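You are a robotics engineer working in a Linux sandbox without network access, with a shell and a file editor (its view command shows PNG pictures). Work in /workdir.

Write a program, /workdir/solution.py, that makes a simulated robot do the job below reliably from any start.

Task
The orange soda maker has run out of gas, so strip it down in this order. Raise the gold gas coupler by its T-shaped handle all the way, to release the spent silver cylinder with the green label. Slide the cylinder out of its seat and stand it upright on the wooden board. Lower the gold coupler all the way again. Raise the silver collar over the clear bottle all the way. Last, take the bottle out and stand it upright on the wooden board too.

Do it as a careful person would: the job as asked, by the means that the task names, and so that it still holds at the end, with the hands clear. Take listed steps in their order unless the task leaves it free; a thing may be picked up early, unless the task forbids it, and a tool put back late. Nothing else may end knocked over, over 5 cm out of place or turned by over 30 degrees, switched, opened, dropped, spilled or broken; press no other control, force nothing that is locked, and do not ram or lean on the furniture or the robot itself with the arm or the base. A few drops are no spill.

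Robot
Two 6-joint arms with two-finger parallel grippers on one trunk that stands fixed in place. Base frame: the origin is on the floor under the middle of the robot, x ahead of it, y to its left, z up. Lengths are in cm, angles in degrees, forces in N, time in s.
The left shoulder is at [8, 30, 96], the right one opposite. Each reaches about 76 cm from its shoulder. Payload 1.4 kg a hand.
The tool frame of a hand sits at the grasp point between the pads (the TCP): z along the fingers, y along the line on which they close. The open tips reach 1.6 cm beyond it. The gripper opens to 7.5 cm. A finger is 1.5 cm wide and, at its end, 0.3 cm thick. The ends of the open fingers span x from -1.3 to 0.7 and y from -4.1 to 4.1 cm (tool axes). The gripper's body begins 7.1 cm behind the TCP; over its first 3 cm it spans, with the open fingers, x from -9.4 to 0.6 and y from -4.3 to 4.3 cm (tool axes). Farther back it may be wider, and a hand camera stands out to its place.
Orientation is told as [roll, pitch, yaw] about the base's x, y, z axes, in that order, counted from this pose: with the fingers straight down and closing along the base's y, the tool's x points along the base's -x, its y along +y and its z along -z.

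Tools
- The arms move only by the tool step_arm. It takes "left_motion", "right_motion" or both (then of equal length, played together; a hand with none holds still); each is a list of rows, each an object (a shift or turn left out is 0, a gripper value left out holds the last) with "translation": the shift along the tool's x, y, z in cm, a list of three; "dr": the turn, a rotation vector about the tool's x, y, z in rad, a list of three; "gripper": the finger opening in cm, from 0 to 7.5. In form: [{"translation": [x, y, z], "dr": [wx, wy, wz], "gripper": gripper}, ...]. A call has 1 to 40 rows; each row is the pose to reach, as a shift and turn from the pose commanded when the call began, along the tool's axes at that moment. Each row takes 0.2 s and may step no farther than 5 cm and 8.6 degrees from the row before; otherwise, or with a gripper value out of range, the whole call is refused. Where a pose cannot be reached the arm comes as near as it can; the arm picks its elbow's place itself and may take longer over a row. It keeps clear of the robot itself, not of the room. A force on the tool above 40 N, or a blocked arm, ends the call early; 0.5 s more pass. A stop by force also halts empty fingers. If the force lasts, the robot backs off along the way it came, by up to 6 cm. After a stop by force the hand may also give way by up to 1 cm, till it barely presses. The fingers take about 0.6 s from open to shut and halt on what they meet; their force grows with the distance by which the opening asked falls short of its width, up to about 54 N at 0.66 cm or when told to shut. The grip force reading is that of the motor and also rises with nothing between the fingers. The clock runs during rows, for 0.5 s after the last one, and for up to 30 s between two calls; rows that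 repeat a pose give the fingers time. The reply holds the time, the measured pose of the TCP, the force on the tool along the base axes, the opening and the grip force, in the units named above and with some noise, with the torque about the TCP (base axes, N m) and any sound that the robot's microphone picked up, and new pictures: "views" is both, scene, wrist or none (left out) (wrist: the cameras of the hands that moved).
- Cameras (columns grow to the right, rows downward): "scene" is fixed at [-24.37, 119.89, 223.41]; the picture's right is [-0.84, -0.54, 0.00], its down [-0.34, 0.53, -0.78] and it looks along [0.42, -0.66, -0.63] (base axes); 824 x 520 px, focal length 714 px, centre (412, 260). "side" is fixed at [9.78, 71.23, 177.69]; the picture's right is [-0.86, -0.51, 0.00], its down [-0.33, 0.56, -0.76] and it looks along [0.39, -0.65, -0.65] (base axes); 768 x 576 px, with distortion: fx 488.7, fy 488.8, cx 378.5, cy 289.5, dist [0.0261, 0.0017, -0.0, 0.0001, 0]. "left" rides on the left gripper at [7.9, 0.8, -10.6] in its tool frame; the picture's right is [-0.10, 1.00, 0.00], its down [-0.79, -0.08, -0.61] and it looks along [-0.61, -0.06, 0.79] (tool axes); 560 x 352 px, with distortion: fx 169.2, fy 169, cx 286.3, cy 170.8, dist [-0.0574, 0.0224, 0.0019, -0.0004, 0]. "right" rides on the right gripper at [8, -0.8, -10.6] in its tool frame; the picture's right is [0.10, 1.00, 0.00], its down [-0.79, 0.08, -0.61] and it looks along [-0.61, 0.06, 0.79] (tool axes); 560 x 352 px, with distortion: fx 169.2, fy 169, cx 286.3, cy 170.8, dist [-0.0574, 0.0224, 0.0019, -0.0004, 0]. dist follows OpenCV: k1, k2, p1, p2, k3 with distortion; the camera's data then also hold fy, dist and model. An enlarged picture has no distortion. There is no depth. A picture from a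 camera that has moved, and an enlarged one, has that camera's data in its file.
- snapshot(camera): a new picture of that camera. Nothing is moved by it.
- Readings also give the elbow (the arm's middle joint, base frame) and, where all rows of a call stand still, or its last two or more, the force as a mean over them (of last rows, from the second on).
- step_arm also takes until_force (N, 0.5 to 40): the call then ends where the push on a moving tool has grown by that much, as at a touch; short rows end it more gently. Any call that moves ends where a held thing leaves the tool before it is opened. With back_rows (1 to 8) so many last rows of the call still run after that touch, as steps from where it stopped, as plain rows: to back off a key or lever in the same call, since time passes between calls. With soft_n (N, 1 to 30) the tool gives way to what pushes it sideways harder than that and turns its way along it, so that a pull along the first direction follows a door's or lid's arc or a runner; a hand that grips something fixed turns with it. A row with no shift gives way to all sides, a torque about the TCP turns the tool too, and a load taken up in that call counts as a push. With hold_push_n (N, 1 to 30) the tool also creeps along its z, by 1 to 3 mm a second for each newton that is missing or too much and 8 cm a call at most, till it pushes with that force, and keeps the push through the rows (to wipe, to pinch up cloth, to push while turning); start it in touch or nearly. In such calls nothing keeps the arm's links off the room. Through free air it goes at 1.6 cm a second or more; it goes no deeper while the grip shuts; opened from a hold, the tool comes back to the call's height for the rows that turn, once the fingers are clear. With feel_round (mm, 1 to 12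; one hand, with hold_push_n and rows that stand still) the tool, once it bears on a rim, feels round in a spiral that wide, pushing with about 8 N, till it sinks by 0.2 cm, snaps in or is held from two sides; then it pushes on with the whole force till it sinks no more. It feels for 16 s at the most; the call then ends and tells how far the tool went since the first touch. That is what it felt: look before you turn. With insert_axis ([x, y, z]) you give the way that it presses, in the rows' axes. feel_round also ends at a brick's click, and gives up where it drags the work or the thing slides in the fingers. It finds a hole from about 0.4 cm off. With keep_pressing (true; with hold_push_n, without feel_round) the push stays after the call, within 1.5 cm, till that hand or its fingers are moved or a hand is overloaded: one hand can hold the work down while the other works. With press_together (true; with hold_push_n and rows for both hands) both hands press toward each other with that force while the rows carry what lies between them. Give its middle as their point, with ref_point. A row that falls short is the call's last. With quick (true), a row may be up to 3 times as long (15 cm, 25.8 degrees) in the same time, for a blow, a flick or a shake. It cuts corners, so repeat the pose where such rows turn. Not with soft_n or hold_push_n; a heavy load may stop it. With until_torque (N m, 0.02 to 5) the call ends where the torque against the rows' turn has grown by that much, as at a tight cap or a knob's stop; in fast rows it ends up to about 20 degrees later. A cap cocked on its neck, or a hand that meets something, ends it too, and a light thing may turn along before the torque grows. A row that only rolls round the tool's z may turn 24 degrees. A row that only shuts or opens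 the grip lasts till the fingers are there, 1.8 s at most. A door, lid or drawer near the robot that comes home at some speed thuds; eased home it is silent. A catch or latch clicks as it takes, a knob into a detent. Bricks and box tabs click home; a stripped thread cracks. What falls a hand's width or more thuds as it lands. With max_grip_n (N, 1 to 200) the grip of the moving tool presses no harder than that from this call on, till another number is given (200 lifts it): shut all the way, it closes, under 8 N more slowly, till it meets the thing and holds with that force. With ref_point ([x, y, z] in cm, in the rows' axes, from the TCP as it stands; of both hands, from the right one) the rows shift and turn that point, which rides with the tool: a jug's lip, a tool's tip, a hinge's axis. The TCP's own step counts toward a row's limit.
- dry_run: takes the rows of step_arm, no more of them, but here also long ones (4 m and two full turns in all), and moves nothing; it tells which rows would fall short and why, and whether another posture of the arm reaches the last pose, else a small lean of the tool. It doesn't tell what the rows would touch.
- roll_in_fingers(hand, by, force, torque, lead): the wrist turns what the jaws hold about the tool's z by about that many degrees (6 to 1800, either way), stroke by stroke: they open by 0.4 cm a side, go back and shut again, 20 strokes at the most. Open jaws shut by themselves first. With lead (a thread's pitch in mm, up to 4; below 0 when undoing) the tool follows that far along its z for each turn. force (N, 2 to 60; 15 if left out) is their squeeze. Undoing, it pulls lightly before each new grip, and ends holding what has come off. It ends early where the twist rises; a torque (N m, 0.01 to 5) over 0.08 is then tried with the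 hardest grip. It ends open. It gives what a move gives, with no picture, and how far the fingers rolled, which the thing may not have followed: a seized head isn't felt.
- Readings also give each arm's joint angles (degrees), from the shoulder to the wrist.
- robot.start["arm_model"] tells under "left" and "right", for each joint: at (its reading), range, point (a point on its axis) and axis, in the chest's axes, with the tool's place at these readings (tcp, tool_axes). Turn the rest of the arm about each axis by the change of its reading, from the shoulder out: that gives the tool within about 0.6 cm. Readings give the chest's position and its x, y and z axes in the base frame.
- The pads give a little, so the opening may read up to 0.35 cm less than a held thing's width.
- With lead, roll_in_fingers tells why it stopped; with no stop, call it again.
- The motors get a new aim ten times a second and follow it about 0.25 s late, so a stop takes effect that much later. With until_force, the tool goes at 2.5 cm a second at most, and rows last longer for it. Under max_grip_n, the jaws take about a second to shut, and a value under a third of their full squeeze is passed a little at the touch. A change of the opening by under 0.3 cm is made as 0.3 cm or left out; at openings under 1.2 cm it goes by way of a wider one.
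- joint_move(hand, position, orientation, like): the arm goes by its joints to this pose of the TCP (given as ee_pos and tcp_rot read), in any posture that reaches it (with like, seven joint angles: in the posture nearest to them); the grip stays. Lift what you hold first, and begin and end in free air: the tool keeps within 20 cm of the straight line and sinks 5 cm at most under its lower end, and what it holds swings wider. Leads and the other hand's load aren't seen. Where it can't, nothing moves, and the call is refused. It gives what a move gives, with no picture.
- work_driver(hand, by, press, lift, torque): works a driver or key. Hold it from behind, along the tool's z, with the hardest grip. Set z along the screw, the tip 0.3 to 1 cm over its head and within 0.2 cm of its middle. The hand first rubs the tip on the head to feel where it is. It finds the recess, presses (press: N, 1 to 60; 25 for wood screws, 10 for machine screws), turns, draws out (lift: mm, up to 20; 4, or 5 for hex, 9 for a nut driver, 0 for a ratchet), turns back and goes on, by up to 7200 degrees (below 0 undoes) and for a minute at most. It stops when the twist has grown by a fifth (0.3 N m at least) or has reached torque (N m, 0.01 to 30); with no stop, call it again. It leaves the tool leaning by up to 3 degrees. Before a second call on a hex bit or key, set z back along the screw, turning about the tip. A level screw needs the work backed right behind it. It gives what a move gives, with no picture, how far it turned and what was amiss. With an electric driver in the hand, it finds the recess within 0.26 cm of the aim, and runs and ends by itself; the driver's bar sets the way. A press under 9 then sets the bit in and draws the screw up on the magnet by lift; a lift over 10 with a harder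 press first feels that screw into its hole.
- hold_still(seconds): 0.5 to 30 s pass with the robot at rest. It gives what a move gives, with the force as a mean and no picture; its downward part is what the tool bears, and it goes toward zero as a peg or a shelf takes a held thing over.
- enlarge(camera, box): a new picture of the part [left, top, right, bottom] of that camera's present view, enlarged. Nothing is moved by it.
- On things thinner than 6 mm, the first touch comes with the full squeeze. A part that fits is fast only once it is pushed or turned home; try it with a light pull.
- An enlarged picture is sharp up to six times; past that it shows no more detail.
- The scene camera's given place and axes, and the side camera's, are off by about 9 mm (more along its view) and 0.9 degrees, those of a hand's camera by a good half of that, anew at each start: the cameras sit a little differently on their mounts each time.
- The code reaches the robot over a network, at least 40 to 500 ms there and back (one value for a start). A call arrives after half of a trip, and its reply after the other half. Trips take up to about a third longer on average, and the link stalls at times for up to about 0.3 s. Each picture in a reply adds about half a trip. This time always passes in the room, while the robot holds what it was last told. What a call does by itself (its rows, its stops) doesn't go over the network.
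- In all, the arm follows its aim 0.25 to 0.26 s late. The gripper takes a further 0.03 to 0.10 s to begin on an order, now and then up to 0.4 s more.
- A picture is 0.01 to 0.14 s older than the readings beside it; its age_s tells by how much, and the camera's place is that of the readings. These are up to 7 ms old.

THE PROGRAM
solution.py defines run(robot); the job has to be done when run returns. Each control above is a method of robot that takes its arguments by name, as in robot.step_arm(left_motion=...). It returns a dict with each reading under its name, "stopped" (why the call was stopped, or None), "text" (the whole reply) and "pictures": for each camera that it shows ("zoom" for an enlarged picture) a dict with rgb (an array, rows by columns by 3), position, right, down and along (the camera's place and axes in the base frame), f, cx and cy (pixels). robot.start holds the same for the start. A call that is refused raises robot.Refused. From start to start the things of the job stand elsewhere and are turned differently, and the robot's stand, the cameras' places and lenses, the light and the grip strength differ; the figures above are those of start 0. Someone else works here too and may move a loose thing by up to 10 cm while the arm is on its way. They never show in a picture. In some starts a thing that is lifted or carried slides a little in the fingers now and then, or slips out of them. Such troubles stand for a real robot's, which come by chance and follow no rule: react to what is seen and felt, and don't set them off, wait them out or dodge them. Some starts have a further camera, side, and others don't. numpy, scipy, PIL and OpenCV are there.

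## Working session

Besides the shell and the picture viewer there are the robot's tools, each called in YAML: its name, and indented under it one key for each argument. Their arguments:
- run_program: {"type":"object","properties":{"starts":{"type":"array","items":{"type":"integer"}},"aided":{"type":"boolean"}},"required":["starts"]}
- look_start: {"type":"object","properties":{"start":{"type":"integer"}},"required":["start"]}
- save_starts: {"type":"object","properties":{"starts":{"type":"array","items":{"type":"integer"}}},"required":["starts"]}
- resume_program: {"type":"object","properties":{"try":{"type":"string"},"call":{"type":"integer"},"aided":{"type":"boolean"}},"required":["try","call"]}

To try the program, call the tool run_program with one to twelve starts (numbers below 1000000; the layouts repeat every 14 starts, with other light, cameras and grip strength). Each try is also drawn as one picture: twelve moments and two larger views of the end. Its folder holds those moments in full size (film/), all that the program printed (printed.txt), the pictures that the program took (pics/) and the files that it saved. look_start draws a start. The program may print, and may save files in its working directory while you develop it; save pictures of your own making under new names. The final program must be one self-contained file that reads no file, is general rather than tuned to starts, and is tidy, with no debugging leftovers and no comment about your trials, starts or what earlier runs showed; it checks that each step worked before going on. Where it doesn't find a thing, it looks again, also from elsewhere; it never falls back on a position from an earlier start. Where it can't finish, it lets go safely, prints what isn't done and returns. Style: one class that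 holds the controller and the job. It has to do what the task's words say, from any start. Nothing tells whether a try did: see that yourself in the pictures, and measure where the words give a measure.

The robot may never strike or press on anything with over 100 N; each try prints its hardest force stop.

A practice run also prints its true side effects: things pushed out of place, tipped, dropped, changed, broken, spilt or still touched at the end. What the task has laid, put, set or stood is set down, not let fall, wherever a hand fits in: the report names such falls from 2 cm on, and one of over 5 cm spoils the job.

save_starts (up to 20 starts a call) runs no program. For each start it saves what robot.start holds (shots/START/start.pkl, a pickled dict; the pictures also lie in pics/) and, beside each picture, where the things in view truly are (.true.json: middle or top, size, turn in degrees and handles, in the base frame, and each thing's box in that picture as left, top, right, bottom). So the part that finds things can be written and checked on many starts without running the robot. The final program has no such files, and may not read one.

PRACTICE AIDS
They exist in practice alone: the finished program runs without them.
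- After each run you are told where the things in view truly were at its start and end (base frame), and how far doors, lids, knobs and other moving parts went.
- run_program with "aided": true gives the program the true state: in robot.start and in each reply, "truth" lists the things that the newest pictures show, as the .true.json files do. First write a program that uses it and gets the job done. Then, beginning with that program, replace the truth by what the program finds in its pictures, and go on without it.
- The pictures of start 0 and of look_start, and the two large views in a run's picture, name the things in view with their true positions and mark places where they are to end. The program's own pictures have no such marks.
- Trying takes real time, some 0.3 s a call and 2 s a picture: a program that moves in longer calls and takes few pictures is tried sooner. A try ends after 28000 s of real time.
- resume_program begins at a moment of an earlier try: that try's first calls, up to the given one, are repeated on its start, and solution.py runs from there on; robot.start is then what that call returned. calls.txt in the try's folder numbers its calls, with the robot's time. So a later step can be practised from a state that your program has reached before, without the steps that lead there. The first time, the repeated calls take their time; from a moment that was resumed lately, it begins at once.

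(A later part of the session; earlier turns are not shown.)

```bash
cd /workdir && sed -n 381,760p src/2_ctl.py; cat src/3_run.py
```

```text
        """See how the held thing sits in the fingers."""
        name, seat = self.held[hand]
        view, pose = self.hand_view(hand), self.pose(hand)
        down, closing, ahead = pose[:3, :3].T
        twists = (shifts(0.8, [down]) + shifts(0.3, [ahead]) + shifts(0.15, [closing])
                  + turns(4, pose[:3, 3], [closing]) + turns(1.5, pose[:3, 3], [ahead]))
        motion, share = best_fit(view, placed(LOOSE[name], pose @ seat), twists)
        if share > GOOD_FIT:
            change = difference(pose, motion @ pose)
            change[3:] *= max(0, 1 - np.radians(4) / np.linalg.norm(change[3:]))
            self.held[hand] = (name, np.linalg.inv(pose) @ nudged(pose, change) @ seat)

    # ------------------------------------------------------------ surveying the worktop

    def move_frame(self, machine):
        """Take a new pose for the machine; what stands apart from it stays where it is."""
        machine = frame(machine[:3, 3], turn(Z, np.degrees(rotvec(machine[:3, :3])[2])))
        for name, foot in self.standing.items():
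            if not self.seated(name):
                self.standing[name] = apply(np.linalg.inv(machine) @ self.machine, foot)
        self.machine = machine

    def search_machine(self, view):
        """The machine's pose in the base frame, or None if the view does not show it."""
        twists = shifts(1.0) + turns(3, np.zeros(3), [Z]) + turns(0.5, np.zeros(3), (X, Y))
        found, least = None, FIRM_FIT
        for guess in guess_machine(view):
            motion, share = self.fit_machine(dict(view, pose=np.linalg.inv(guess) @ view["pose"]), twists)
            if share > least:
                found, least = guess @ motion, share
            if least > SURE:
                break
        return found

    def search_by_hand(self):
        """Take the machine to stand where the sights of both hands' cameras cross on something orange."""
        score = 1.0
        for hand in self.SIDE:
            self.unpark(hand)
            score *= orangeness(self.hand_view(hand, self.read_pose(hand)), WORKTOP_SPOTS[:, None] + BODY_POINTS)
        self.park(*self.SIDE)
        if score.max() < 0.02:
            raise Setback("the soda maker is not to be seen")
        self.move_frame(frame(WORKTOP_SPOTS[score.argmax()]))

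    def fixed_view(self, camera):
        """A fixed camera's enlarged view of the machine and the board."""
        whole = make_view(self.robot.start["pictures"][camera])
        corners = project(dict(whole, pose=self.sight[camera] @ whole["pose"]), WORK_AREA)
        bounds = np.clip([corners.min(axis=0), corners.max(axis=0)], 0, whole["clear"].shape[::-1])
        view = make_view(self.robot.enlarge(camera=camera, box=bounds.astype(int).ravel().tolist())["pictures"]["zoom"])
        return dict(view, pose=self.sight[camera] @ view["pose"])

    def follow_machine(self, camera):
        """A fixed camera's view, set right by the machine in it; None once it has lost the machine."""
        if camera not in self.sight:
            return None
        view = self.fixed_view(camera)
        motion, share = self.fit_machine(view, shifts(1.0, (X, Y)) + turns(3, np.zeros(3), [Z]))
        if share < FIRM_FIT:
            del self.sight[camera]
            return None
        self.sight[camera] = np.linalg.inv(motion) @ self.sight[camera]
        return dict(view, pose=np.linalg.inv(motion) @ view["pose"])

    def find_machine(self, camera):
        """Like follow_machine, but after a search of the whole worktop."""
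        pose = self.search_machine(make_view(self.robot.snapshot(camera=camera)["pictures"][camera]))
        if pose is not None:
            self.sight[camera] = np.linalg.inv(pose)
        return self.follow_machine(camera)

    def lookouts(self):
        """Sets of views of the worktop: the fixed cameras' first, then the hands' from elsewhere."""
        views = {camera: self.follow_machine(camera) or self.find_machine(camera)
                 for camera in ("side", "scene") if camera in self.robot.start["pictures"]}
        seeing = [camera for camera in views if views[camera]]
        if seeing:
            self.move_frame(np.linalg.inv(self.sight[seeing[0]]))
        elif self.machine is None:
            self.search_by_hand()
        yield [views[camera] for camera in seeing]
        for hand in self.SIDE:
            with suppress(Setback):
                self.unpark(hand)
                self.set_fingers(hand, OPEN)
                yield [self.locate(hand, 2.0)]
            with suppress(Setback):
                yield [self.overview(hand)]
            self.park(hand)

    def find_board(self, views, centre, radius, least):
        """Take the board's pose from the view that shows it best around a place, if any shows it well enough."""
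        pose, quality = max((search_board(view, self.scene(), centre, radius) for view in views),
                            key=lambda result: result[1], default=(None, 0.0))
        if quality > least:
            self.board = pose
        return quality > least

    def survey(self):
        """See where the machine, the board and the things that have been handled now stand."""
        self.unseen |= {name for name in self.standing if not self.seated(name)}
        board_seen = False
        for attempt, views in enumerate(self.lookouts()):
            board_seen = board_seen or self.find_board(views, self.shoulder("left"), REACH, GOOD_FIT)
            if not board_seen:
                continue
            for name in sorted(self.unseen):
                foot, quality = search_standing(views, name, self.standing[name], self.ground, self.scene(name))
                if quality > (SURE if attempt else LIKELY):
                    self.standing[name] = foot
                    self.unseen.remove(name)
            if not self.unseen:
                break
        self.park(*self.SIDE)
        if not board_seen:
            raise Setback("the board is not to be seen")
        if self.unseen:
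            raise Setback(f"the {min(self.unseen)} is not to be seen standing")
        if self.seated("cylinder"):
            self.standing["cylinder"] = SEAT["cylinder"]

    # ------------------------------------------------------------ the sliders

    def grasp(self, hand, name, grip, way):
        """Go in along a way, stopping to look, and shut the fingers with a grip told from the thing."""
        self.set_fingers(hand, OPENING[name][0])
        for (distance, dip), doubt in zip(STOPS[name], (1.0, 0.4)):
            stop = frame(self.position(name) - distance * way) @ grip @ frame(rotation=turn(Y, dip))
            self.reach(hand, stop, within=(0.7, 0.9))
            self.look_at(hand, name, doubt)
        goal = frame(self.position(name)) @ grip
        self.way_out[hand] = (OPENING[name][1], grip[:3, :3].T @ way * -11)
        self.reach(hand, frame(-4.2 * way) @ goal, within=(0.3, 0.6), pace=2.0)
        self.reach(hand, goal, slack=1.1, pace=1.0)
        self.set_fingers(hand, SHUT.get(name, 0), SQUEEZE.get(name, 200))
        if not self.grips(hand, name):
            raise Setback(f"the fingers missed the {name}")

    def hold_column(self, hand):
        """Grasp the machine's column: straight on, unless the arm would have to stretch for that."""
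        grip = self.easiest(hand, [frame(COLUMN_HOLD, hand_axes(-self.SIDE[hand] * yaw)) for yaw in range(0, 21, 5)])
        self.overview(hand)
        self.grasp(hand, "column", grip, grip[:3, 2] - 0.15 * Z)

    def stroke(self, pull, force, bases, helper):
        """Swell a pull up to a force and ease it again, and tell whether the stroke ran to its end.

        The helper holds against the pull, as far as its soft arm can.
        """
        shares = np.array([0.25, 0.5, 0.75, 1, 1, 1, 1, 0.75, 0.5, 0.25, 0])
        forces, routes = 3 + shares * (force - 3), {}
        for hand, base in bases.items():
            if hand == helper:
                routes[hand] = [self.strained(hand, base, -size * pull - 2 * Z)
                                for size in np.minimum(forces, MOST_STRAIN / self.sag(hand) - 2)]
            else:
                routes[hand] = [self.strained(hand, frame(1.5 * share * pull[2] * Z) @ base, size * pull)
                                for share, size in zip(shares, forces)]
        try:
            self.steer(routes, pace=4.5, spin=8.0)
        except Setback:
            return False
        return True

    def drive(self, hand, name, height, helper):
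        """Drive the gripped slider to its stop by ever firmer strokes, and tell whether it was felt.

        The pull slants through the column's foot, so that it does not tip the machine. The stop
        counts as felt after one whole stroke that gains nothing, or after three that were cut short.
        """
        sense, lever = (1 if height > 0 else -1), self.pose(hand)[:3, 3] - [-2.5, -2.5, 0]
        pull = sense * self.machine[:3, :3] @ (lever / lever[2])
        start = {each: self.read_pose(each) for each in (hand, helper) if each}
        left_to_go = abs(height - self.raised[name])
        force, gone, gain, stalls = self.effort[name], 0.0, 0.0, 0
        for _ in range(24):
            whole = self.stroke(pull, force, {**start, hand: frame(sense * gone * Z) @ start[hand]}, helper)
            last_gain, gain = gain, sense * (self.read_pose(hand) - start[hand])[2, 3] - gone
            if gone > left_to_go - 0.6 and gain < max(0.15, last_gain / 2):
                stalls += 3 if whole else 1
            gone += gain
            if stalls >= 3 or not self.grips(hand, name):
                break
            if gain > 0.5 and not stalls:
                self.effort[name] = force
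            if gain < 1.0:
                force = min(force + 3, MOST_FORCE)
        self.raised[name] += sense * gone
        self.relax(*start)
        self.steer({hand: [frame(0.4 * sense * Z) @ self.aim[hand]]})  # the opened fingers must not brush it back
        return stalls > 0

    def move_slider(self, name, height):
        """Raise or lower a slider all the way by its handle, and see that it got there."""
        hand, grips, way = self.HANDLE[name]
        helper = next(other for other in self.SIDE if other != hand) if height > 0 else None
        if helper:
            self.hold_column(helper)
        self.overview(hand)
        self.grasp(hand, name, self.easiest(hand, grips, rise=TRAVEL[name] + 4), way)
        at_stop = self.drive(hand, name, height, helper)
        self.let_go(hand)
        if helper:
            self.let_go(helper)
            self.park(helper)
        if not at_stop or abs(self.find_slider(self.overview(hand), name) - height) > 0.9:
            raise Setback(f"the {name} stopped short")
        self.raised[name] = height

    # ------------------------------------------------------------ the loose things

    def pick(self, hand, name, yaw, dip=0.0):
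        """Grasp a standing thing."""
        self.unseen.add(name)
        self.grasp(hand, name, frame(GRASP_HEIGHT[name] * Z, hand_axes(yaw, dip)), heading(yaw, 0.12))
        pose, foot = self.pose(hand), self.standing.pop(name)
        self.held[hand] = (name, np.linalg.inv(pose) @ frame(np.r_[pose[:2, 3], foot[2]]))
        self.find_held(hand)

    def holding(self, hand, foot, yaw):
        """The hand's pose, pointing along a yaw, that has the held thing upright with its foot at a place."""
        seat = self.held[hand][1]
        own_yaw = np.degrees(np.arctan2(seat[2, 1], seat[2, 0]))
        return frame(foot, turn(Z, yaw - own_yaw)) @ np.linalg.inv(seat)

    def foot(self, hand):
        return (self.pose(hand) @ self.held[hand][1])[:3, 3]

    def yaw(self, hand):
        x, y = self.pose(hand)[:2, 2]
        return np.degrees(np.arctan2(y, x))

    def weigh(self, hand, pose):
        """Learn the held thing's weight from a move up and a move down, so that friction cancels."""
        name, misses = self.held[hand][0], []
        for rise in (1.0, -1.0):
            goal = frame(rise * Z) @ pose
            self.hop(hand, (goal, self.weight[name], 3))
            misses.append((goal - self.pose(hand))[2, 3])
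        self.weight[name] += np.mean(misses) / self.sag(hand)

    def carry(self, hand, way, place, final_yaw):
        """Take the held thing's weight, lead its foot along a way and set it down gently on a place."""
        foot, yaw, weight = self.foot(hand), self.yaw(hand), self.weight[self.held[hand][0]]
        stages = [(self.holding(hand, foot, yaw), weight - 2, 5)] if self.load(hand) < weight - 4 else []
        way = np.array([foot, *way, place + 2 * Z])
        lengths = np.linalg.norm(np.diff(way, axis=0), axis=1)
        for point, length, share in zip(way[1:], lengths, np.cumsum(lengths) / lengths.sum()):
            count = 3 + int(length * min(0.5, (23 - 3 * len(lengths)) / lengths.sum()))
            stages.append((self.holding(hand, point, yaw + share * (final_yaw - yaw)), weight, count))
        final = self.holding(hand, place, final_yaw)
        self.hop(hand, *stages, (frame(-Z) @ final, weight, 6), (final, -1.0, 6))

    def release(self, hand):
        """Right the thing that has been set down, and let go of it."""
        self.find_held(hand)
        self.hop(hand, (self.holding(hand, self.foot(hand), self.yaw(hand)), -1.0, 3))
        self.relax(hand)
        self.standing[self.held[hand][0]] = self.ground(self.foot(hand))
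        self.let_go(hand)

    def carry_to_board(self, hand, way, slant):
        """Carry the held thing onto the board, and let go once the board is seen to be under it."""
        name = self.held[hand][0]
        for _ in range(3):
            place = self.place_for(name)
            self.carry(hand, way, place, self.facing(hand, place) + slant)
            views = [self.fixed_view(camera) for camera in self.sight]
            self.find_board(views, self.board[:3, 3], MOST_SHIFT, CLOSE_FIT)
            if self.on_board(name, self.foot(hand)):
                break
            way = [np.r_[self.foot(hand)[:2], BOARD_SIZE[2] + 2]]
        self.release(hand)

    def unseat_cylinder(self, hand):
        """Lean the cylinder until its valve clears the coupler, and draw it up out of its cup."""
        yaw = self.facing(hand, SEAT["cylinder"]) + 43
        self.overview(hand)
        self.pick(hand, "cylinder", yaw)
        foot, weight = self.foot(hand), self.weight["cylinder"]
        leaning = motion_of(turns(7, foot, [X])[0]) @ self.holding(hand, foot, yaw)
        self.reach(hand, leaning, pace=0.6, spin=2.0)
        outside = self.holding(hand, OUTSIDE, self.facing(hand, OUTSIDE) + 45)
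        self.hop(hand, (leaning, weight - 2, 5), (frame([0, -1.3, 7.0]) @ leaning, weight, 9),
                 (frame([-3, -7, 7.0]) @ leaning, weight, 6), (frame(2 * Z) @ outside, weight, 5),
                 (outside, weight, 3))
        self.weigh(hand, outside)
        self.find_held(hand)

    def stand_cylinder(self):
        """Bring the cylinder one stage on: by the right hand to the wayside, by the left to the board."""
        foot = self.standing["cylinder"]
        if foot[1] > WAYSIDE[1] - 5:
            self.pick("left", "cylinder", self.facing("left", foot) - 30)
            x, y, _ = self.foot("left")
            x = max(x, WAYSIDE[0] + 0.4)  # away from the worktop's edge
            self.carry_to_board("left", [[x, y, 4.5], [x, max(y, 20), 4.5]], -42)
            return
        if self.seated("cylinder"):
            self.unseat_cylinder("right")
        else:
            self.pick("right", "cylinder", self.facing("right", foot) + 35)
        foot = self.foot("right")
        self.carry("right", [[*foot[:2], 2.5], [WAYSIDE[0], foot[1] + 2, 2.0]], WAYSIDE, 65)
        self.release("right")

    def stand_bottle(self):
        """Draw the bottle out from under the collar, barely lifted, and carry it onto the board."""
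        hand, foot = "left", self.standing["bottle"]
        yaw = -10 if foot[1] < PLATE_SIZE[1] / 2 else self.facing(hand, foot)
        self.overview(hand)
        self.pick(hand, "bottle", yaw, dip=-12)
        foot, weight = self.foot(hand), USUAL_WEIGHT["bottle"]
        x, y = min(foot[0], BOTTLE_OUT[0]), max(foot[1], BOTTLE_OUT[1])
        out = self.holding(hand, [x, y, BOTTLE_OUT[2]], yaw)
        self.hop(hand, (self.holding(hand, foot + 0.4 * Z, yaw), weight, 3),
                 (self.holding(hand, [x, y, foot[2] + 0.8], yaw), weight, 6), (out, weight, 2))
        self.weigh(hand, out)
        self.carry_to_board(hand, [[x, max(y, 16.0), BOTTLE_OUT[2] + 0.4]], 0)

    # ------------------------------------------------------------ the job

    def put_down(self, hand):
        """After a setback, stand the held thing on the nearest steady place, unless it has slipped out."""
        name, foot = self.held[hand][0], self.foot(hand)
        if self.grips(hand, name, leeway=0.5):
            lane = [[WAYSIDE[0], y, 0.0] for y in range(-20, 8)] if name == "cylinder" else []
            places = np.vstack([SEAT[name], *lane, self.board_places()])
            place = places[np.linalg.norm((places - foot)[:, :2], axis=1).argmin()]
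            with suppress(Setback):
                if np.linalg.norm((place - foot)[:2]) > 1.5:
                    self.carry(hand, [np.r_[foot[:2], max(foot[2], place[2] + 1.5)]], place, self.yaw(hand))
                self.hop(hand, (self.holding(hand, place, self.yaw(hand)), -1.0, 8))
        self.standing[name] = self.ground(self.pose(hand)[:3, 3])

    def clear_hands(self):
        """Let go of whatever the hands hold, and move them out of the way."""
        for hand in list(self.way_out):
            if hand in self.held:
                self.put_down(hand)
            self.relax(hand)
            self.let_go(hand)
        self.park(*self.SIDE)

    def open_steps(self):
        """The steps that are still to be done, in their order."""
        placed_well = {name: name in self.standing and name not in self.unseen and not self.seated(name)
                       and self.on_board(name, self.standing[name]) for name in SEAT}
        if placed_well["cylinder"] and self.seated("bottle"):
            placed_well["cylinder"] = np.linalg.norm(self.standing["cylinder"] - self.place_for("cylinder")) < 7
        steps = [("raise the gas coupler", partial(self.move_slider, "coupler", TRAVEL["coupler"]),
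                  self.seated("cylinder") and self.raised["coupler"] != TRAVEL["coupler"]),
                 ("stand the cylinder on the board", self.stand_cylinder, not placed_well["cylinder"]),
                 ("lower the gas coupler", partial(self.move_slider, "coupler", 0.0),
                  self.seated("cylinder") or self.raised["coupler"] != 0),
                 ("raise the collar", partial(self.move_slider, "collar", TRAVEL["collar"]),
                  self.raised["collar"] != TRAVEL["collar"]),
                 ("stand the bottle on the board", self.stand_bottle, not placed_well["bottle"])]
        return [(words, action) for words, action, needed in steps if needed]

    def run(self):
        self.steer({hand: [frame([30, 30 * side, 100], hand_axes(0, 90)), self.park_pose(hand)]
                    for hand, side in self.SIDE.items()})
        self.parked = set(self.SIDE)
        for _ in range(self.MOST_ROUNDS):
            try:
                self.clear_hands()
                self.survey()
                steps = self.open_steps()
                if not steps:
                    print("The soda maker is stripped down.")
                    return
                steps[0][1]()
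            except (Setback, self.robot.Refused) as setback:
                print("Setback:", setback)
        with suppress(Setback, self.robot.Refused):
            self.clear_hands()
        print("Not done:", "; ".join(words for words, _ in self.open_steps()))


def run(robot):
    SodaMakerJob(robot).run()
```

```bash
cd /workdir && cat src/dev.py src/bench.py e1.py; cat rep.py lg.sh; ls runs | tail -40
```

```text
# ======================= development only
import pickle, time, traceback
np.set_printoptions(precision=2, suppress=True, linewidth=190)
_LOG = open('log.txt', 'w')
def log(*a, **k):
    print(*a, file=_LOG, flush=True, **k)
def ypr(R): return Rotation.from_matrix(R @ turn(Y, 90).T).as_euler('ZYX', degrees=True).round(1)
def draw(view, solids, name):
    im = np.clip(np.exp(view['log']) - 15, 0, 255); im = (255 * (im / 255) ** .7).astype(np.uint8)
    im = cv2.resize(im, None, fx=2, fy=2, interpolation=cv2.INTER_CUBIC)
    P = outline(view, solids)[0]
    if len(P):
        for u, v in (project(view, P) * 2 + .5): cv2.circle(im, (int(u * 16), int(v * 16)), 12, (0, 255, 255), -1, cv2.LINE_AA, 4)
    cv2.imwrite(name, im[:, :, ::-1], [cv2.IMWRITE_JPEG_QUALITY, 85])
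_best_fit, _make_view, _search_standing, _search_board = best_fit, make_view, search_standing, search_board
JOB = []
HIDE_SIDE = False
BLIND = False
def make_view(pic): return dict(_make_view(pic), pic=pic)
def dump(kind, view, **k):
    s = JOB[0]; s.fits += 1; name = '%s%03d_%02d' % (kind, s.n, s.fits)
    pickle.dump(dict(pic=view['pic'], pose=view['pose'], clear=view['clear'] > 0, T=dict(s.T), **k), open(name + '.pkl', 'wb'))
    return name
def best_fit(view, solids, twists, blockers=()):
    t = time.process_time(); motion, share = _best_fit(view, solids, twists, blockers)
    eye = view['pose'][:3, 3] + 13 * view['pose'][:3, 2] if view['pose'][2, 3] < 50 else np.zeros(3)
    name = dump('fit', view, solids=solids, twists=twists, blockers=blockers, motion=motion, share=share)
    log('   %s share %.2f moved' % (name, share), (apply(motion, eye) - eye).round(1), np.degrees(rotvec(motion[:3, :3])).round(1), '%.1fs' % (time.process_time() - t))
    draw(view, placed(solids, motion), name + '.jpg')
    return motion, share
def search_standing(views, n, near, ground, blockers):
    t = time.process_time(); foot, q = _search_standing(views, n, near, ground, blockers); s = JOB[0]
    for view in views: name = dump('thing', view, name=n, near=near, board=s.board, blockers=blockers, foot=foot, q=q, true=s.true_foot(n))
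    log('   %s %s at' % (name, n), foot.round(1), 'q%.2f' % q, 'true', s.true_foot(n), '%.1fs' % (time.process_time() - t))
    return foot, q
def search_board(view, blockers, centre, radius):
    t = time.process_time(); b, q = _search_board(view, blockers, centre, radius); s = JOB[0]; T = s.T.get('wooden board')
    name = dump('board', view, blockers=blockers, board=b, q=q)
    log('   %s' % name, b[:2, 3].round(1), round(np.degrees(np.arctan2(b[1, 0], b[0, 0])) % 180), 'q%.2f' % q, 'true', s.rel(T['centre'])[:2].round(1) if T else '', round((T['yaw'] - s.T['soda maker']['yaw']) % 180) if T else '', '%.1fs' % (time.process_time() - t))
    return b, q
class Spy:
    def __init__(s, robot):
        s.r = robot; s.n = 0; s.T = {}; s.note(robot.start); s.start = dict(robot.start)
        if HIDE_SIDE: s.start['pictures'] = {k: v for k, v in robot.start['pictures'].items() if k != 'side'}
    def note(s, r):
        t = r.get('truth')
        if t: s.T.update({x['name']: x for x in (t if isinstance(t, list) else t['things'])})
    def __getattr__(s, k):
        f = getattr(s.r, k)
        if k in ('start', 'Refused'): return f
        def g(**a):
            r = f(**a); s.n += 1; s.note(r)
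            if BLIND and k in ('snapshot', 'enlarge'):
                for p in r['pictures'].values(): p['rgb'] = p['rgb'] * 0 + 90
            return r
        return g
class Dev(SodaMakerJob):
    fits = 0
    n = property(lambda s: s.robot.n); T = property(lambda s: s.robot.T)
    def __init__(s, robot):
        JOB.append(s); log('cameras', list(Spy(robot).start['pictures']), np.round(robot.start['pictures']['scene']['position'])); super().__init__(Spy(robot))
    def rel(s, p):
        m = s.T['soda maker']; return turn(Z, 180 - m['yaw']) @ (np.array(p) - m['centre'] + 18.5 * Z)
    def true_foot(s, n):
        k, h = {'cylinder': ('gas cylinder', 13.6), 'bottle': ('soda bottle', 11.25)}[n]
        return (s.rel(s.T[k]['centre']) - h * Z).round(1) if k in s.T and 'soda maker' in s.T else None
    def tru(s):
        T = s.T
        if 'soda maker' not in T: return ''
        return '| m%st%s y%s cp %s col %s cyl%st%s bot%st%s' % (np.array(T['soda maker']['centre'])[:2].round(1), T['soda maker']['tilt'], round(T['soda maker']['yaw'] % 360 - 180), T.get('gas coupler', {}).get('now'), T.get('soda maker collar', {}).get('now'), s.true_foot('cylinder'), T.get('gas cylinder', {}).get('tilt'), s.true_foot('bottle'), T.get('soda bottle', {}).get('tilt'))
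    def step(s, rows, **o):
        r = super().step(rows, **o)
        extra = [l[:250] for l in r['text'].split('\n') if not l.startswith(('time', 'left_', 'right_', 'chest', 'stopped', 'stops so', 'truth')) and 'joints allow' not in l and l.strip()]
        for hand in rows:
            P = s.pose(hand) if s.machine is not None else s.read_pose(hand); last = rows[hand][-1]
            lag = difference(s.read_pose(hand), s.aim[hand] @ frame(last.get('translation', [0, 0, 0]), Rotation.from_rotvec(last.get('dr', [0, 0, 0])).as_matrix()))
            log('%d %.0fs %s n%d' % (s.n, r['time'], hand[0], len(rows[hand])), P[:3, 3].round(1), ypr(P[:3, :3]).round().astype(int), 'lag', lag[:3].round(1), 'F%s w%.2f' % (np.array(r[hand + '_ft_force']).round().astype(int), r[hand + '_grip_width']), ('!! %s %s' % (r['stopped'] or '', extra or '')) if r['stopped'] or extra else '', s.tru())
        return r
def _trace(name):
    f = getattr(SodaMakerJob, name)
    def g(s, *a, **k):
        if name not in ('hop', 'find_held', 'look_at', 'weigh'): log('>>', name, *[x.round(1) if isinstance(x, np.ndarray) else round(x, 1) if isinstance(x, float) else x for x in a if isinstance(x, (str, float, int)) or (isinstance(x, np.ndarray) and x.ndim == 1 and name == 'carry')], '@%d' % s.n)
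        if name == 'drive': pickle.dump(dict({k: v for k, v in s.__dict__.items() if k not in ('robot', 'reading')}, reading={k: v for k, v in s.reading.items() if k != 'pictures'}, start={k: v for k, v in s.robot.start.items() if k != 'pictures'}, T=s.T, args=a), open('state%03d.pkl' % s.n, 'wb'))
        try: r = f(s, *a, **k)
        except Setback as e: log('!! setback in', name, e); raise
        if name == 'search_machine' and r is not None: log('   machine', r[:3, 3].round(1), np.degrees(rotvec(r[:3, :3])).round(1), s.tru()[:30])
        if name == 'find_slider': log('   seen %.2f' % r, s.tru())
        if name == 'drive': log('   done drive', r, {k: round(v, 2) for k, v in s.raised.items()}, s.effort, s.tru())
        if name in ('release', 'pick', 'weigh', 'hop', 'put_down'): log('   done', name, {k: round(float(v), 1) for k, v in s.weight.items()} if name in ('weigh',) else '', *[s.foot(h).round(1) for h in s.held], s.tru())
        if name == 'look_at' and a[1] != 'column': log('   target', s.position(a[1]).round(1), 'err', s.error[a[0]].round(1))
        return r
    setattr(Dev, name, g)
for _n in ('grasp', 'drive', 'pick', 'release', 'weigh', 'hop', 'carry', 'put_down', 'survey', 'look_at', 'find_slider', 'find_machine', 'search_machine', 'search_by_hand', 'find_held', 'stand_cylinder', 'stand_bottle', 'move_slider'): _trace(_n)
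def run(robot):
    try: Dev(robot).run()
    except Exception: log('!!', traceback.format_exc()); print('CRASH', traceback.format_exc()[-600:])


import pickle, traceback, sys
np.set_printoptions(precision=1, suppress=True, linewidth=190)
def bench(robot, path):
    S = pickle.load(open(path, 'rb'))
    class R:
        start = S['start']; Refused = robot.Refused
        def __getattr__(s, k): return getattr(robot, k)
    class J(SodaMakerJob):
        def step(s, rows, **o):
            r = super().step(rows, **o); s.last = r; s.rows = rows
            t = r.get('truth')
            if t: s.T.update({x['name']: x for x in (t if isinstance(t, list) else t['things'])})
            return r
        def tru(s):
            m = s.T['soda maker']
            return 'm%s t%s y%d col %s cp %s' % (np.array(m['centre'])[:2], m['tilt'], m['yaw'] % 360 - 180, s.T['soda maker collar']['now'], s.T['gas coupler']['now'])
    job = J.__new__(J); job.__dict__.update({k: v for k, v in S.items() if k not in ('start', 'args')}); job.robot = R()
    job.reading.update({k: v for k, v in robot.start.items() if k != 'pictures'})
    return job, S['args']

def play(J, aims, quick=False):
    rows = {h: [row(np.linalg.inv(J.aim[h]) @ J.within_reach(h, p)) for p in aims[h]] for h in aims}
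    r = J.step(rows, **({'quick': True} if quick else {}))
    for h in aims: J.aim[h] = J.read_pose(h) if r['stopped'] else J.within_reach(h, aims[h][-1])
    return (r['stopped'] or 'whole').replace('stopped in ', '').replace(' hand): the', '').replace('arm was ', '')[:26]
def trial(J, F, sL, H, sH, quick=False, hold=2, n=2, radial=0.0, sense=1, rows=None):
    J.relax('left', 'right')
    base = {h: J.read_pose(h) for h in J.SIDE}; out = []
    lever = J.pose('left')[:3, 3] - [-2.5, -2.5, 0]; pull = J.machine[:3, :3] @ (lever / lever[2])
    rad = unit((base['left'][:3, 3] - J.first_joint('left')) * [1, 1, 0])
    fl, fh = sense * F * (pull * [sL, sL, 1] + radial * rad), -H * (pull * [sH, sH, 1] + radial * rad)
    c0, m0 = J.T['soda maker collar']['now'], np.array(J.T['soda maker']['centre'])[:2]
    for _ in range(n):
        J.steer({h: [base[h]] for h in base})
        legs = [difference(base[h], J.strained(h, base[h], f)) for h, f in (('left', fl), ('right', fh))]
        k = rows or 1 + int(max(max(np.linalg.norm(d[:3]) / 4.7, np.degrees(np.linalg.norm(d[3:])) / 8.2) for d in legs) / (3 if quick else 1))
        up = np.arange(1, k + 1) / k; s = [*up, *[1] * hold, *up[::-1][1:], 0]
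        why = play(J, {'left': [J.strained('left', base['left'], a * fl) for a in s], 'right': [J.strained('right', base['right'], a * fh) for a in s]}, quick)
        out.append('%s col %.2f t%s' % (why, c0 - J.T['soda maker collar']['now'], J.T['soda maker']['tilt']))
    J.relax('left', 'right')
    print('F%d sL%.1f H%d sH%.1f r%.1f %s k%d lags %.0f %.0f |' % (sense * F, sL, H, sH, radial, 'Q' if quick else '', k, *[np.linalg.norm(d[:3]) for d in legs]), ' | '.join(out), '| dm', np.array(J.T['soda maker']['centre'])[:2] - m0, J.tru(), 'w%.2f' % J.reading['left_grip_width'])
def lower(J):
    for F in (20, 26, 30):
        if J.T['soda maker collar']['now'] < 3.3: trial(J, F, 0.3, 2, 0, n=1, sense=-1)

def wrenched(J, hand, pose, force, torque):
    angles, jac = J.posture(hand, pose)
    return J.bend(hand, angles, np.degrees((np.degrees(jac[:, :3]) @ force + np.degrees(jac[:, 3:]) @ torque) / JOINT_STIFFNESS)) @ pose
def trial2(J, F, sL, H, sH, M, ML=0, hold=2, n=2, sense=1, name='collar', quick=False):
    key = 'soda maker collar' if name == 'collar' else 'gas coupler'; hand, helper = ('left', 'right') if name == 'collar' else ('right', 'left')
    height = lambda: (4.5 - J.T[key]['now']) if name == 'collar' else J.T[key]['now']
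    if not hasattr(J, 'base0'):
        J.base0 = {h: J.read_pose(h) for h in J.SIDE}; J.h0 = height(); J.m00 = np.array(J.T['soda maker']['centre'])[:2]
        lever = J.pose(hand)[:3, 3] - [-2.5, -2.5, 0]; J.pull = J.machine[:3, :3] @ (lever / lever[2])
    pull = J.pull; axis = -J.SIDE[hand] * J.machine[:3, 0]; out = []
    fl, fh = sense * F * pull * [sL, sL, 1], -H * pull * [sH, sH, 1]
    c0 = height()
    for _ in range(n):
        base = dict(J.base0, **{hand: frame((height() - J.h0) * Z) @ J.base0[hand]})
        J.steer({h: [base[h]] for h in base})
        W = {hand: (fl, ML * axis), helper: (fh, M * axis)}
        legs = [difference(base[h], wrenched(J, h, base[h], *W[h])) for h in W]
        k = 1 + int(max(max(np.linalg.norm(d[:3]) / 4.7, np.degrees(np.linalg.norm(d[3:])) / 8.2) for d in legs) / (3 if quick else 1))
        up = np.arange(1, k + 1) / k; s = [*up, *[1] * hold, *up[::-1][1:], 0]
        why = play(J, {h: [wrenched(J, h, base[h], a * W[h][0], a * W[h][1]) for a in s] for h in W}, quick)
        out.append('%s %.2f t%s' % (why.replace('; the c', ''), height() - c0, J.T['soda maker']['tilt']))
        if height() > TRAVEL[name] - .1: break
    J.steer({h: [dict(J.base0, **{hand: frame((height() - J.h0) * Z) @ J.base0[hand]})[h]] for h in J.SIDE})
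    print('F%d sL%.1f H%d sH%.1f M%d/%d k%d lags %.0f %.0f |' % (sense * F, sL, H, sH, M, ML, k, *[np.linalg.norm(d[:3]) for d in legs]), ' | '.join(out), '| dm', np.array(J.T['soda maker']['centre'])[:2] - J.m00, J.tru()[14:], 'w%.2f %.2f' % (J.reading['left_grip_width'], J.reading['right_grip_width']))
def lower2(J):
    for F in (18, 22, 26, 30):
        if J.T['soda maker collar']['now'] < 3.0: trial2(J, F, 0.3, 4, 0, 0, n=1, sense=-1)
def run(robot):
    J, args = bench(robot, '/workdir/runs/061_start2010/state146.pkl')
    for a in [(24, .7, 26, .7, 150), (24, .5, 28, .5, 250), (27, .7, 28, .7, 200), (27, .5, 30, .5, 300), (30, .7, 30, .7, 250), (30, .5, 30, .5, 300, 80), (33, .7, 30, .7, 300, 80)]:
        trial2(J, *a); lower2(J)
import re,sys,numpy as np
def vec(s): return np.array([float(v) for v in s.split()])
for d in sys.argv[1:]:
    L=open(d+'/log.txt').read().split('\n'); out=[d.split('/')[-1]]
    phase=''; m0=None; last=None; touches=[]; shares=[]; strokes=0; tilts=[]
    for l in L:
        if l.startswith('cameras'): out.append(('2' if 'side' in l else '1')+'cam'+('L' if float(l.split('[')[-1].split()[1])>40 else 'R' if float(l.split('[')[-1].split()[1])<-40 else 'O'))
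        if l.startswith('>>'):
            w=l.split(); 
            if w[1] in('grasp','drive','carry','release','survey','find_slider','put_down'): phase=w[1]+(':'+w[3][:3] if w[1] in('grasp','drive') else '')
            if w[1]=='drive': strokes=0
        m=re.search(r'\| m\[(.*?)\]t(\d+) y(-?\d+) cp (\S+) col (\S+) cyl\[(.*?)\]t(\d+) bot\[(.*?)\]t(\d+)',l)
        if m:
            p=vec(m[1])
            if m0 is None: m0=p
            if last is not None and np.linalg.norm(p-last)>.25 and not phase.startswith('drive'): touches.append('%s@%s:%.1f'%(phase,l.split()[0],np.linalg.norm(p-last)))
            last=p; yaw=m[3]
        if re.match(r'\d+ \d+s ',l) and phase.startswith('drive'): strokes+=1
        f=re.match(r'\s+(fit\S+) share (\S+)',l)
        if f: shares.append((float(f[2]),f[1]))
        if 'done drive' in l: out.append('%s%s'%('' if 'True' in l else 'FAIL', re.findall(r"\{'coupler': ([\d.]+), 'collar': ([\d.]+)\}",l.replace('np.float64',''))[-1][int(phase.endswith('col'))].replace('.0','N')))
        if 'done release' in l and m: out.append('rel[%s]'%','.join((m[6] if 'stand_bottle' not in '\n'.join(L[:L.index(l)]) else m[8]).split()))
        if 'done weigh' in l: out.append('w'+'/'.join(re.findall(r': (-?[\d.]+)',l.split('}')[0])))
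        t=re.match(r'\s+thing\S+ (\w+) at \[(.*?)\] q(\S+) true \[(.*?)\]',l)
        if t and (float(t[3])<.68 or np.linalg.norm(vec(t[2])-vec(t[4]))>1.2): out.append('%s q%s e%.1f'%(t[1][:3],t[3],np.linalg.norm(vec(t[2])-vec(t[4]))))
        if l.startswith('!! setback in') and ('move_slider' in l or 'stand_' in l or 'survey' in l): out.append('SETBACK('+l[14:60]+')')
    print(' '.join(out),'| moved',(last-m0).round(1) if last is not None else '','yaw',yaw if last is not None else '','| low',[ '%s:%.2f'%(b[3:6],a) for a,b in sorted(shares)[:3]],'| touch',touches)
# usage: lg.sh dir [grep pattern] [width]
grep -E "${2:-.}" $1/log.txt | grep -v '^  File\|^    [a-z~^]*[.^~(:]\|^    raise\|^    return\|Traceback' | sed 's/  */ /g; s/\[ /[/g; s/ \]/]/g; s/\. / /g; s/\.\]/]/g; s/np.float64//g; s/; the commanded pose is now the measured one//' | cut -c1-${3:-200}
053_start1028
053_start1029
053_start1030
053_start1031
054_start1024
054_start1027
054_start1029
054_start2000
054_start2001
054_start2002
054_start2003
054_start2004
054_start2005
054_start2006
054_start2007
054_start2008
056_start1024
057_start1024
058_start1024
059_start2009
059_start2010
059_start2011
059_start2012
059_start2013
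059_start2014
059_start2015
059_start2016
059_start2017
059_start2018
059_start2019
059_start2020
060_start1026
060_start106
060_start2010
061_start1026
061_start2010
062_start2010
063_start2010
064_start2010
065_start2010
```

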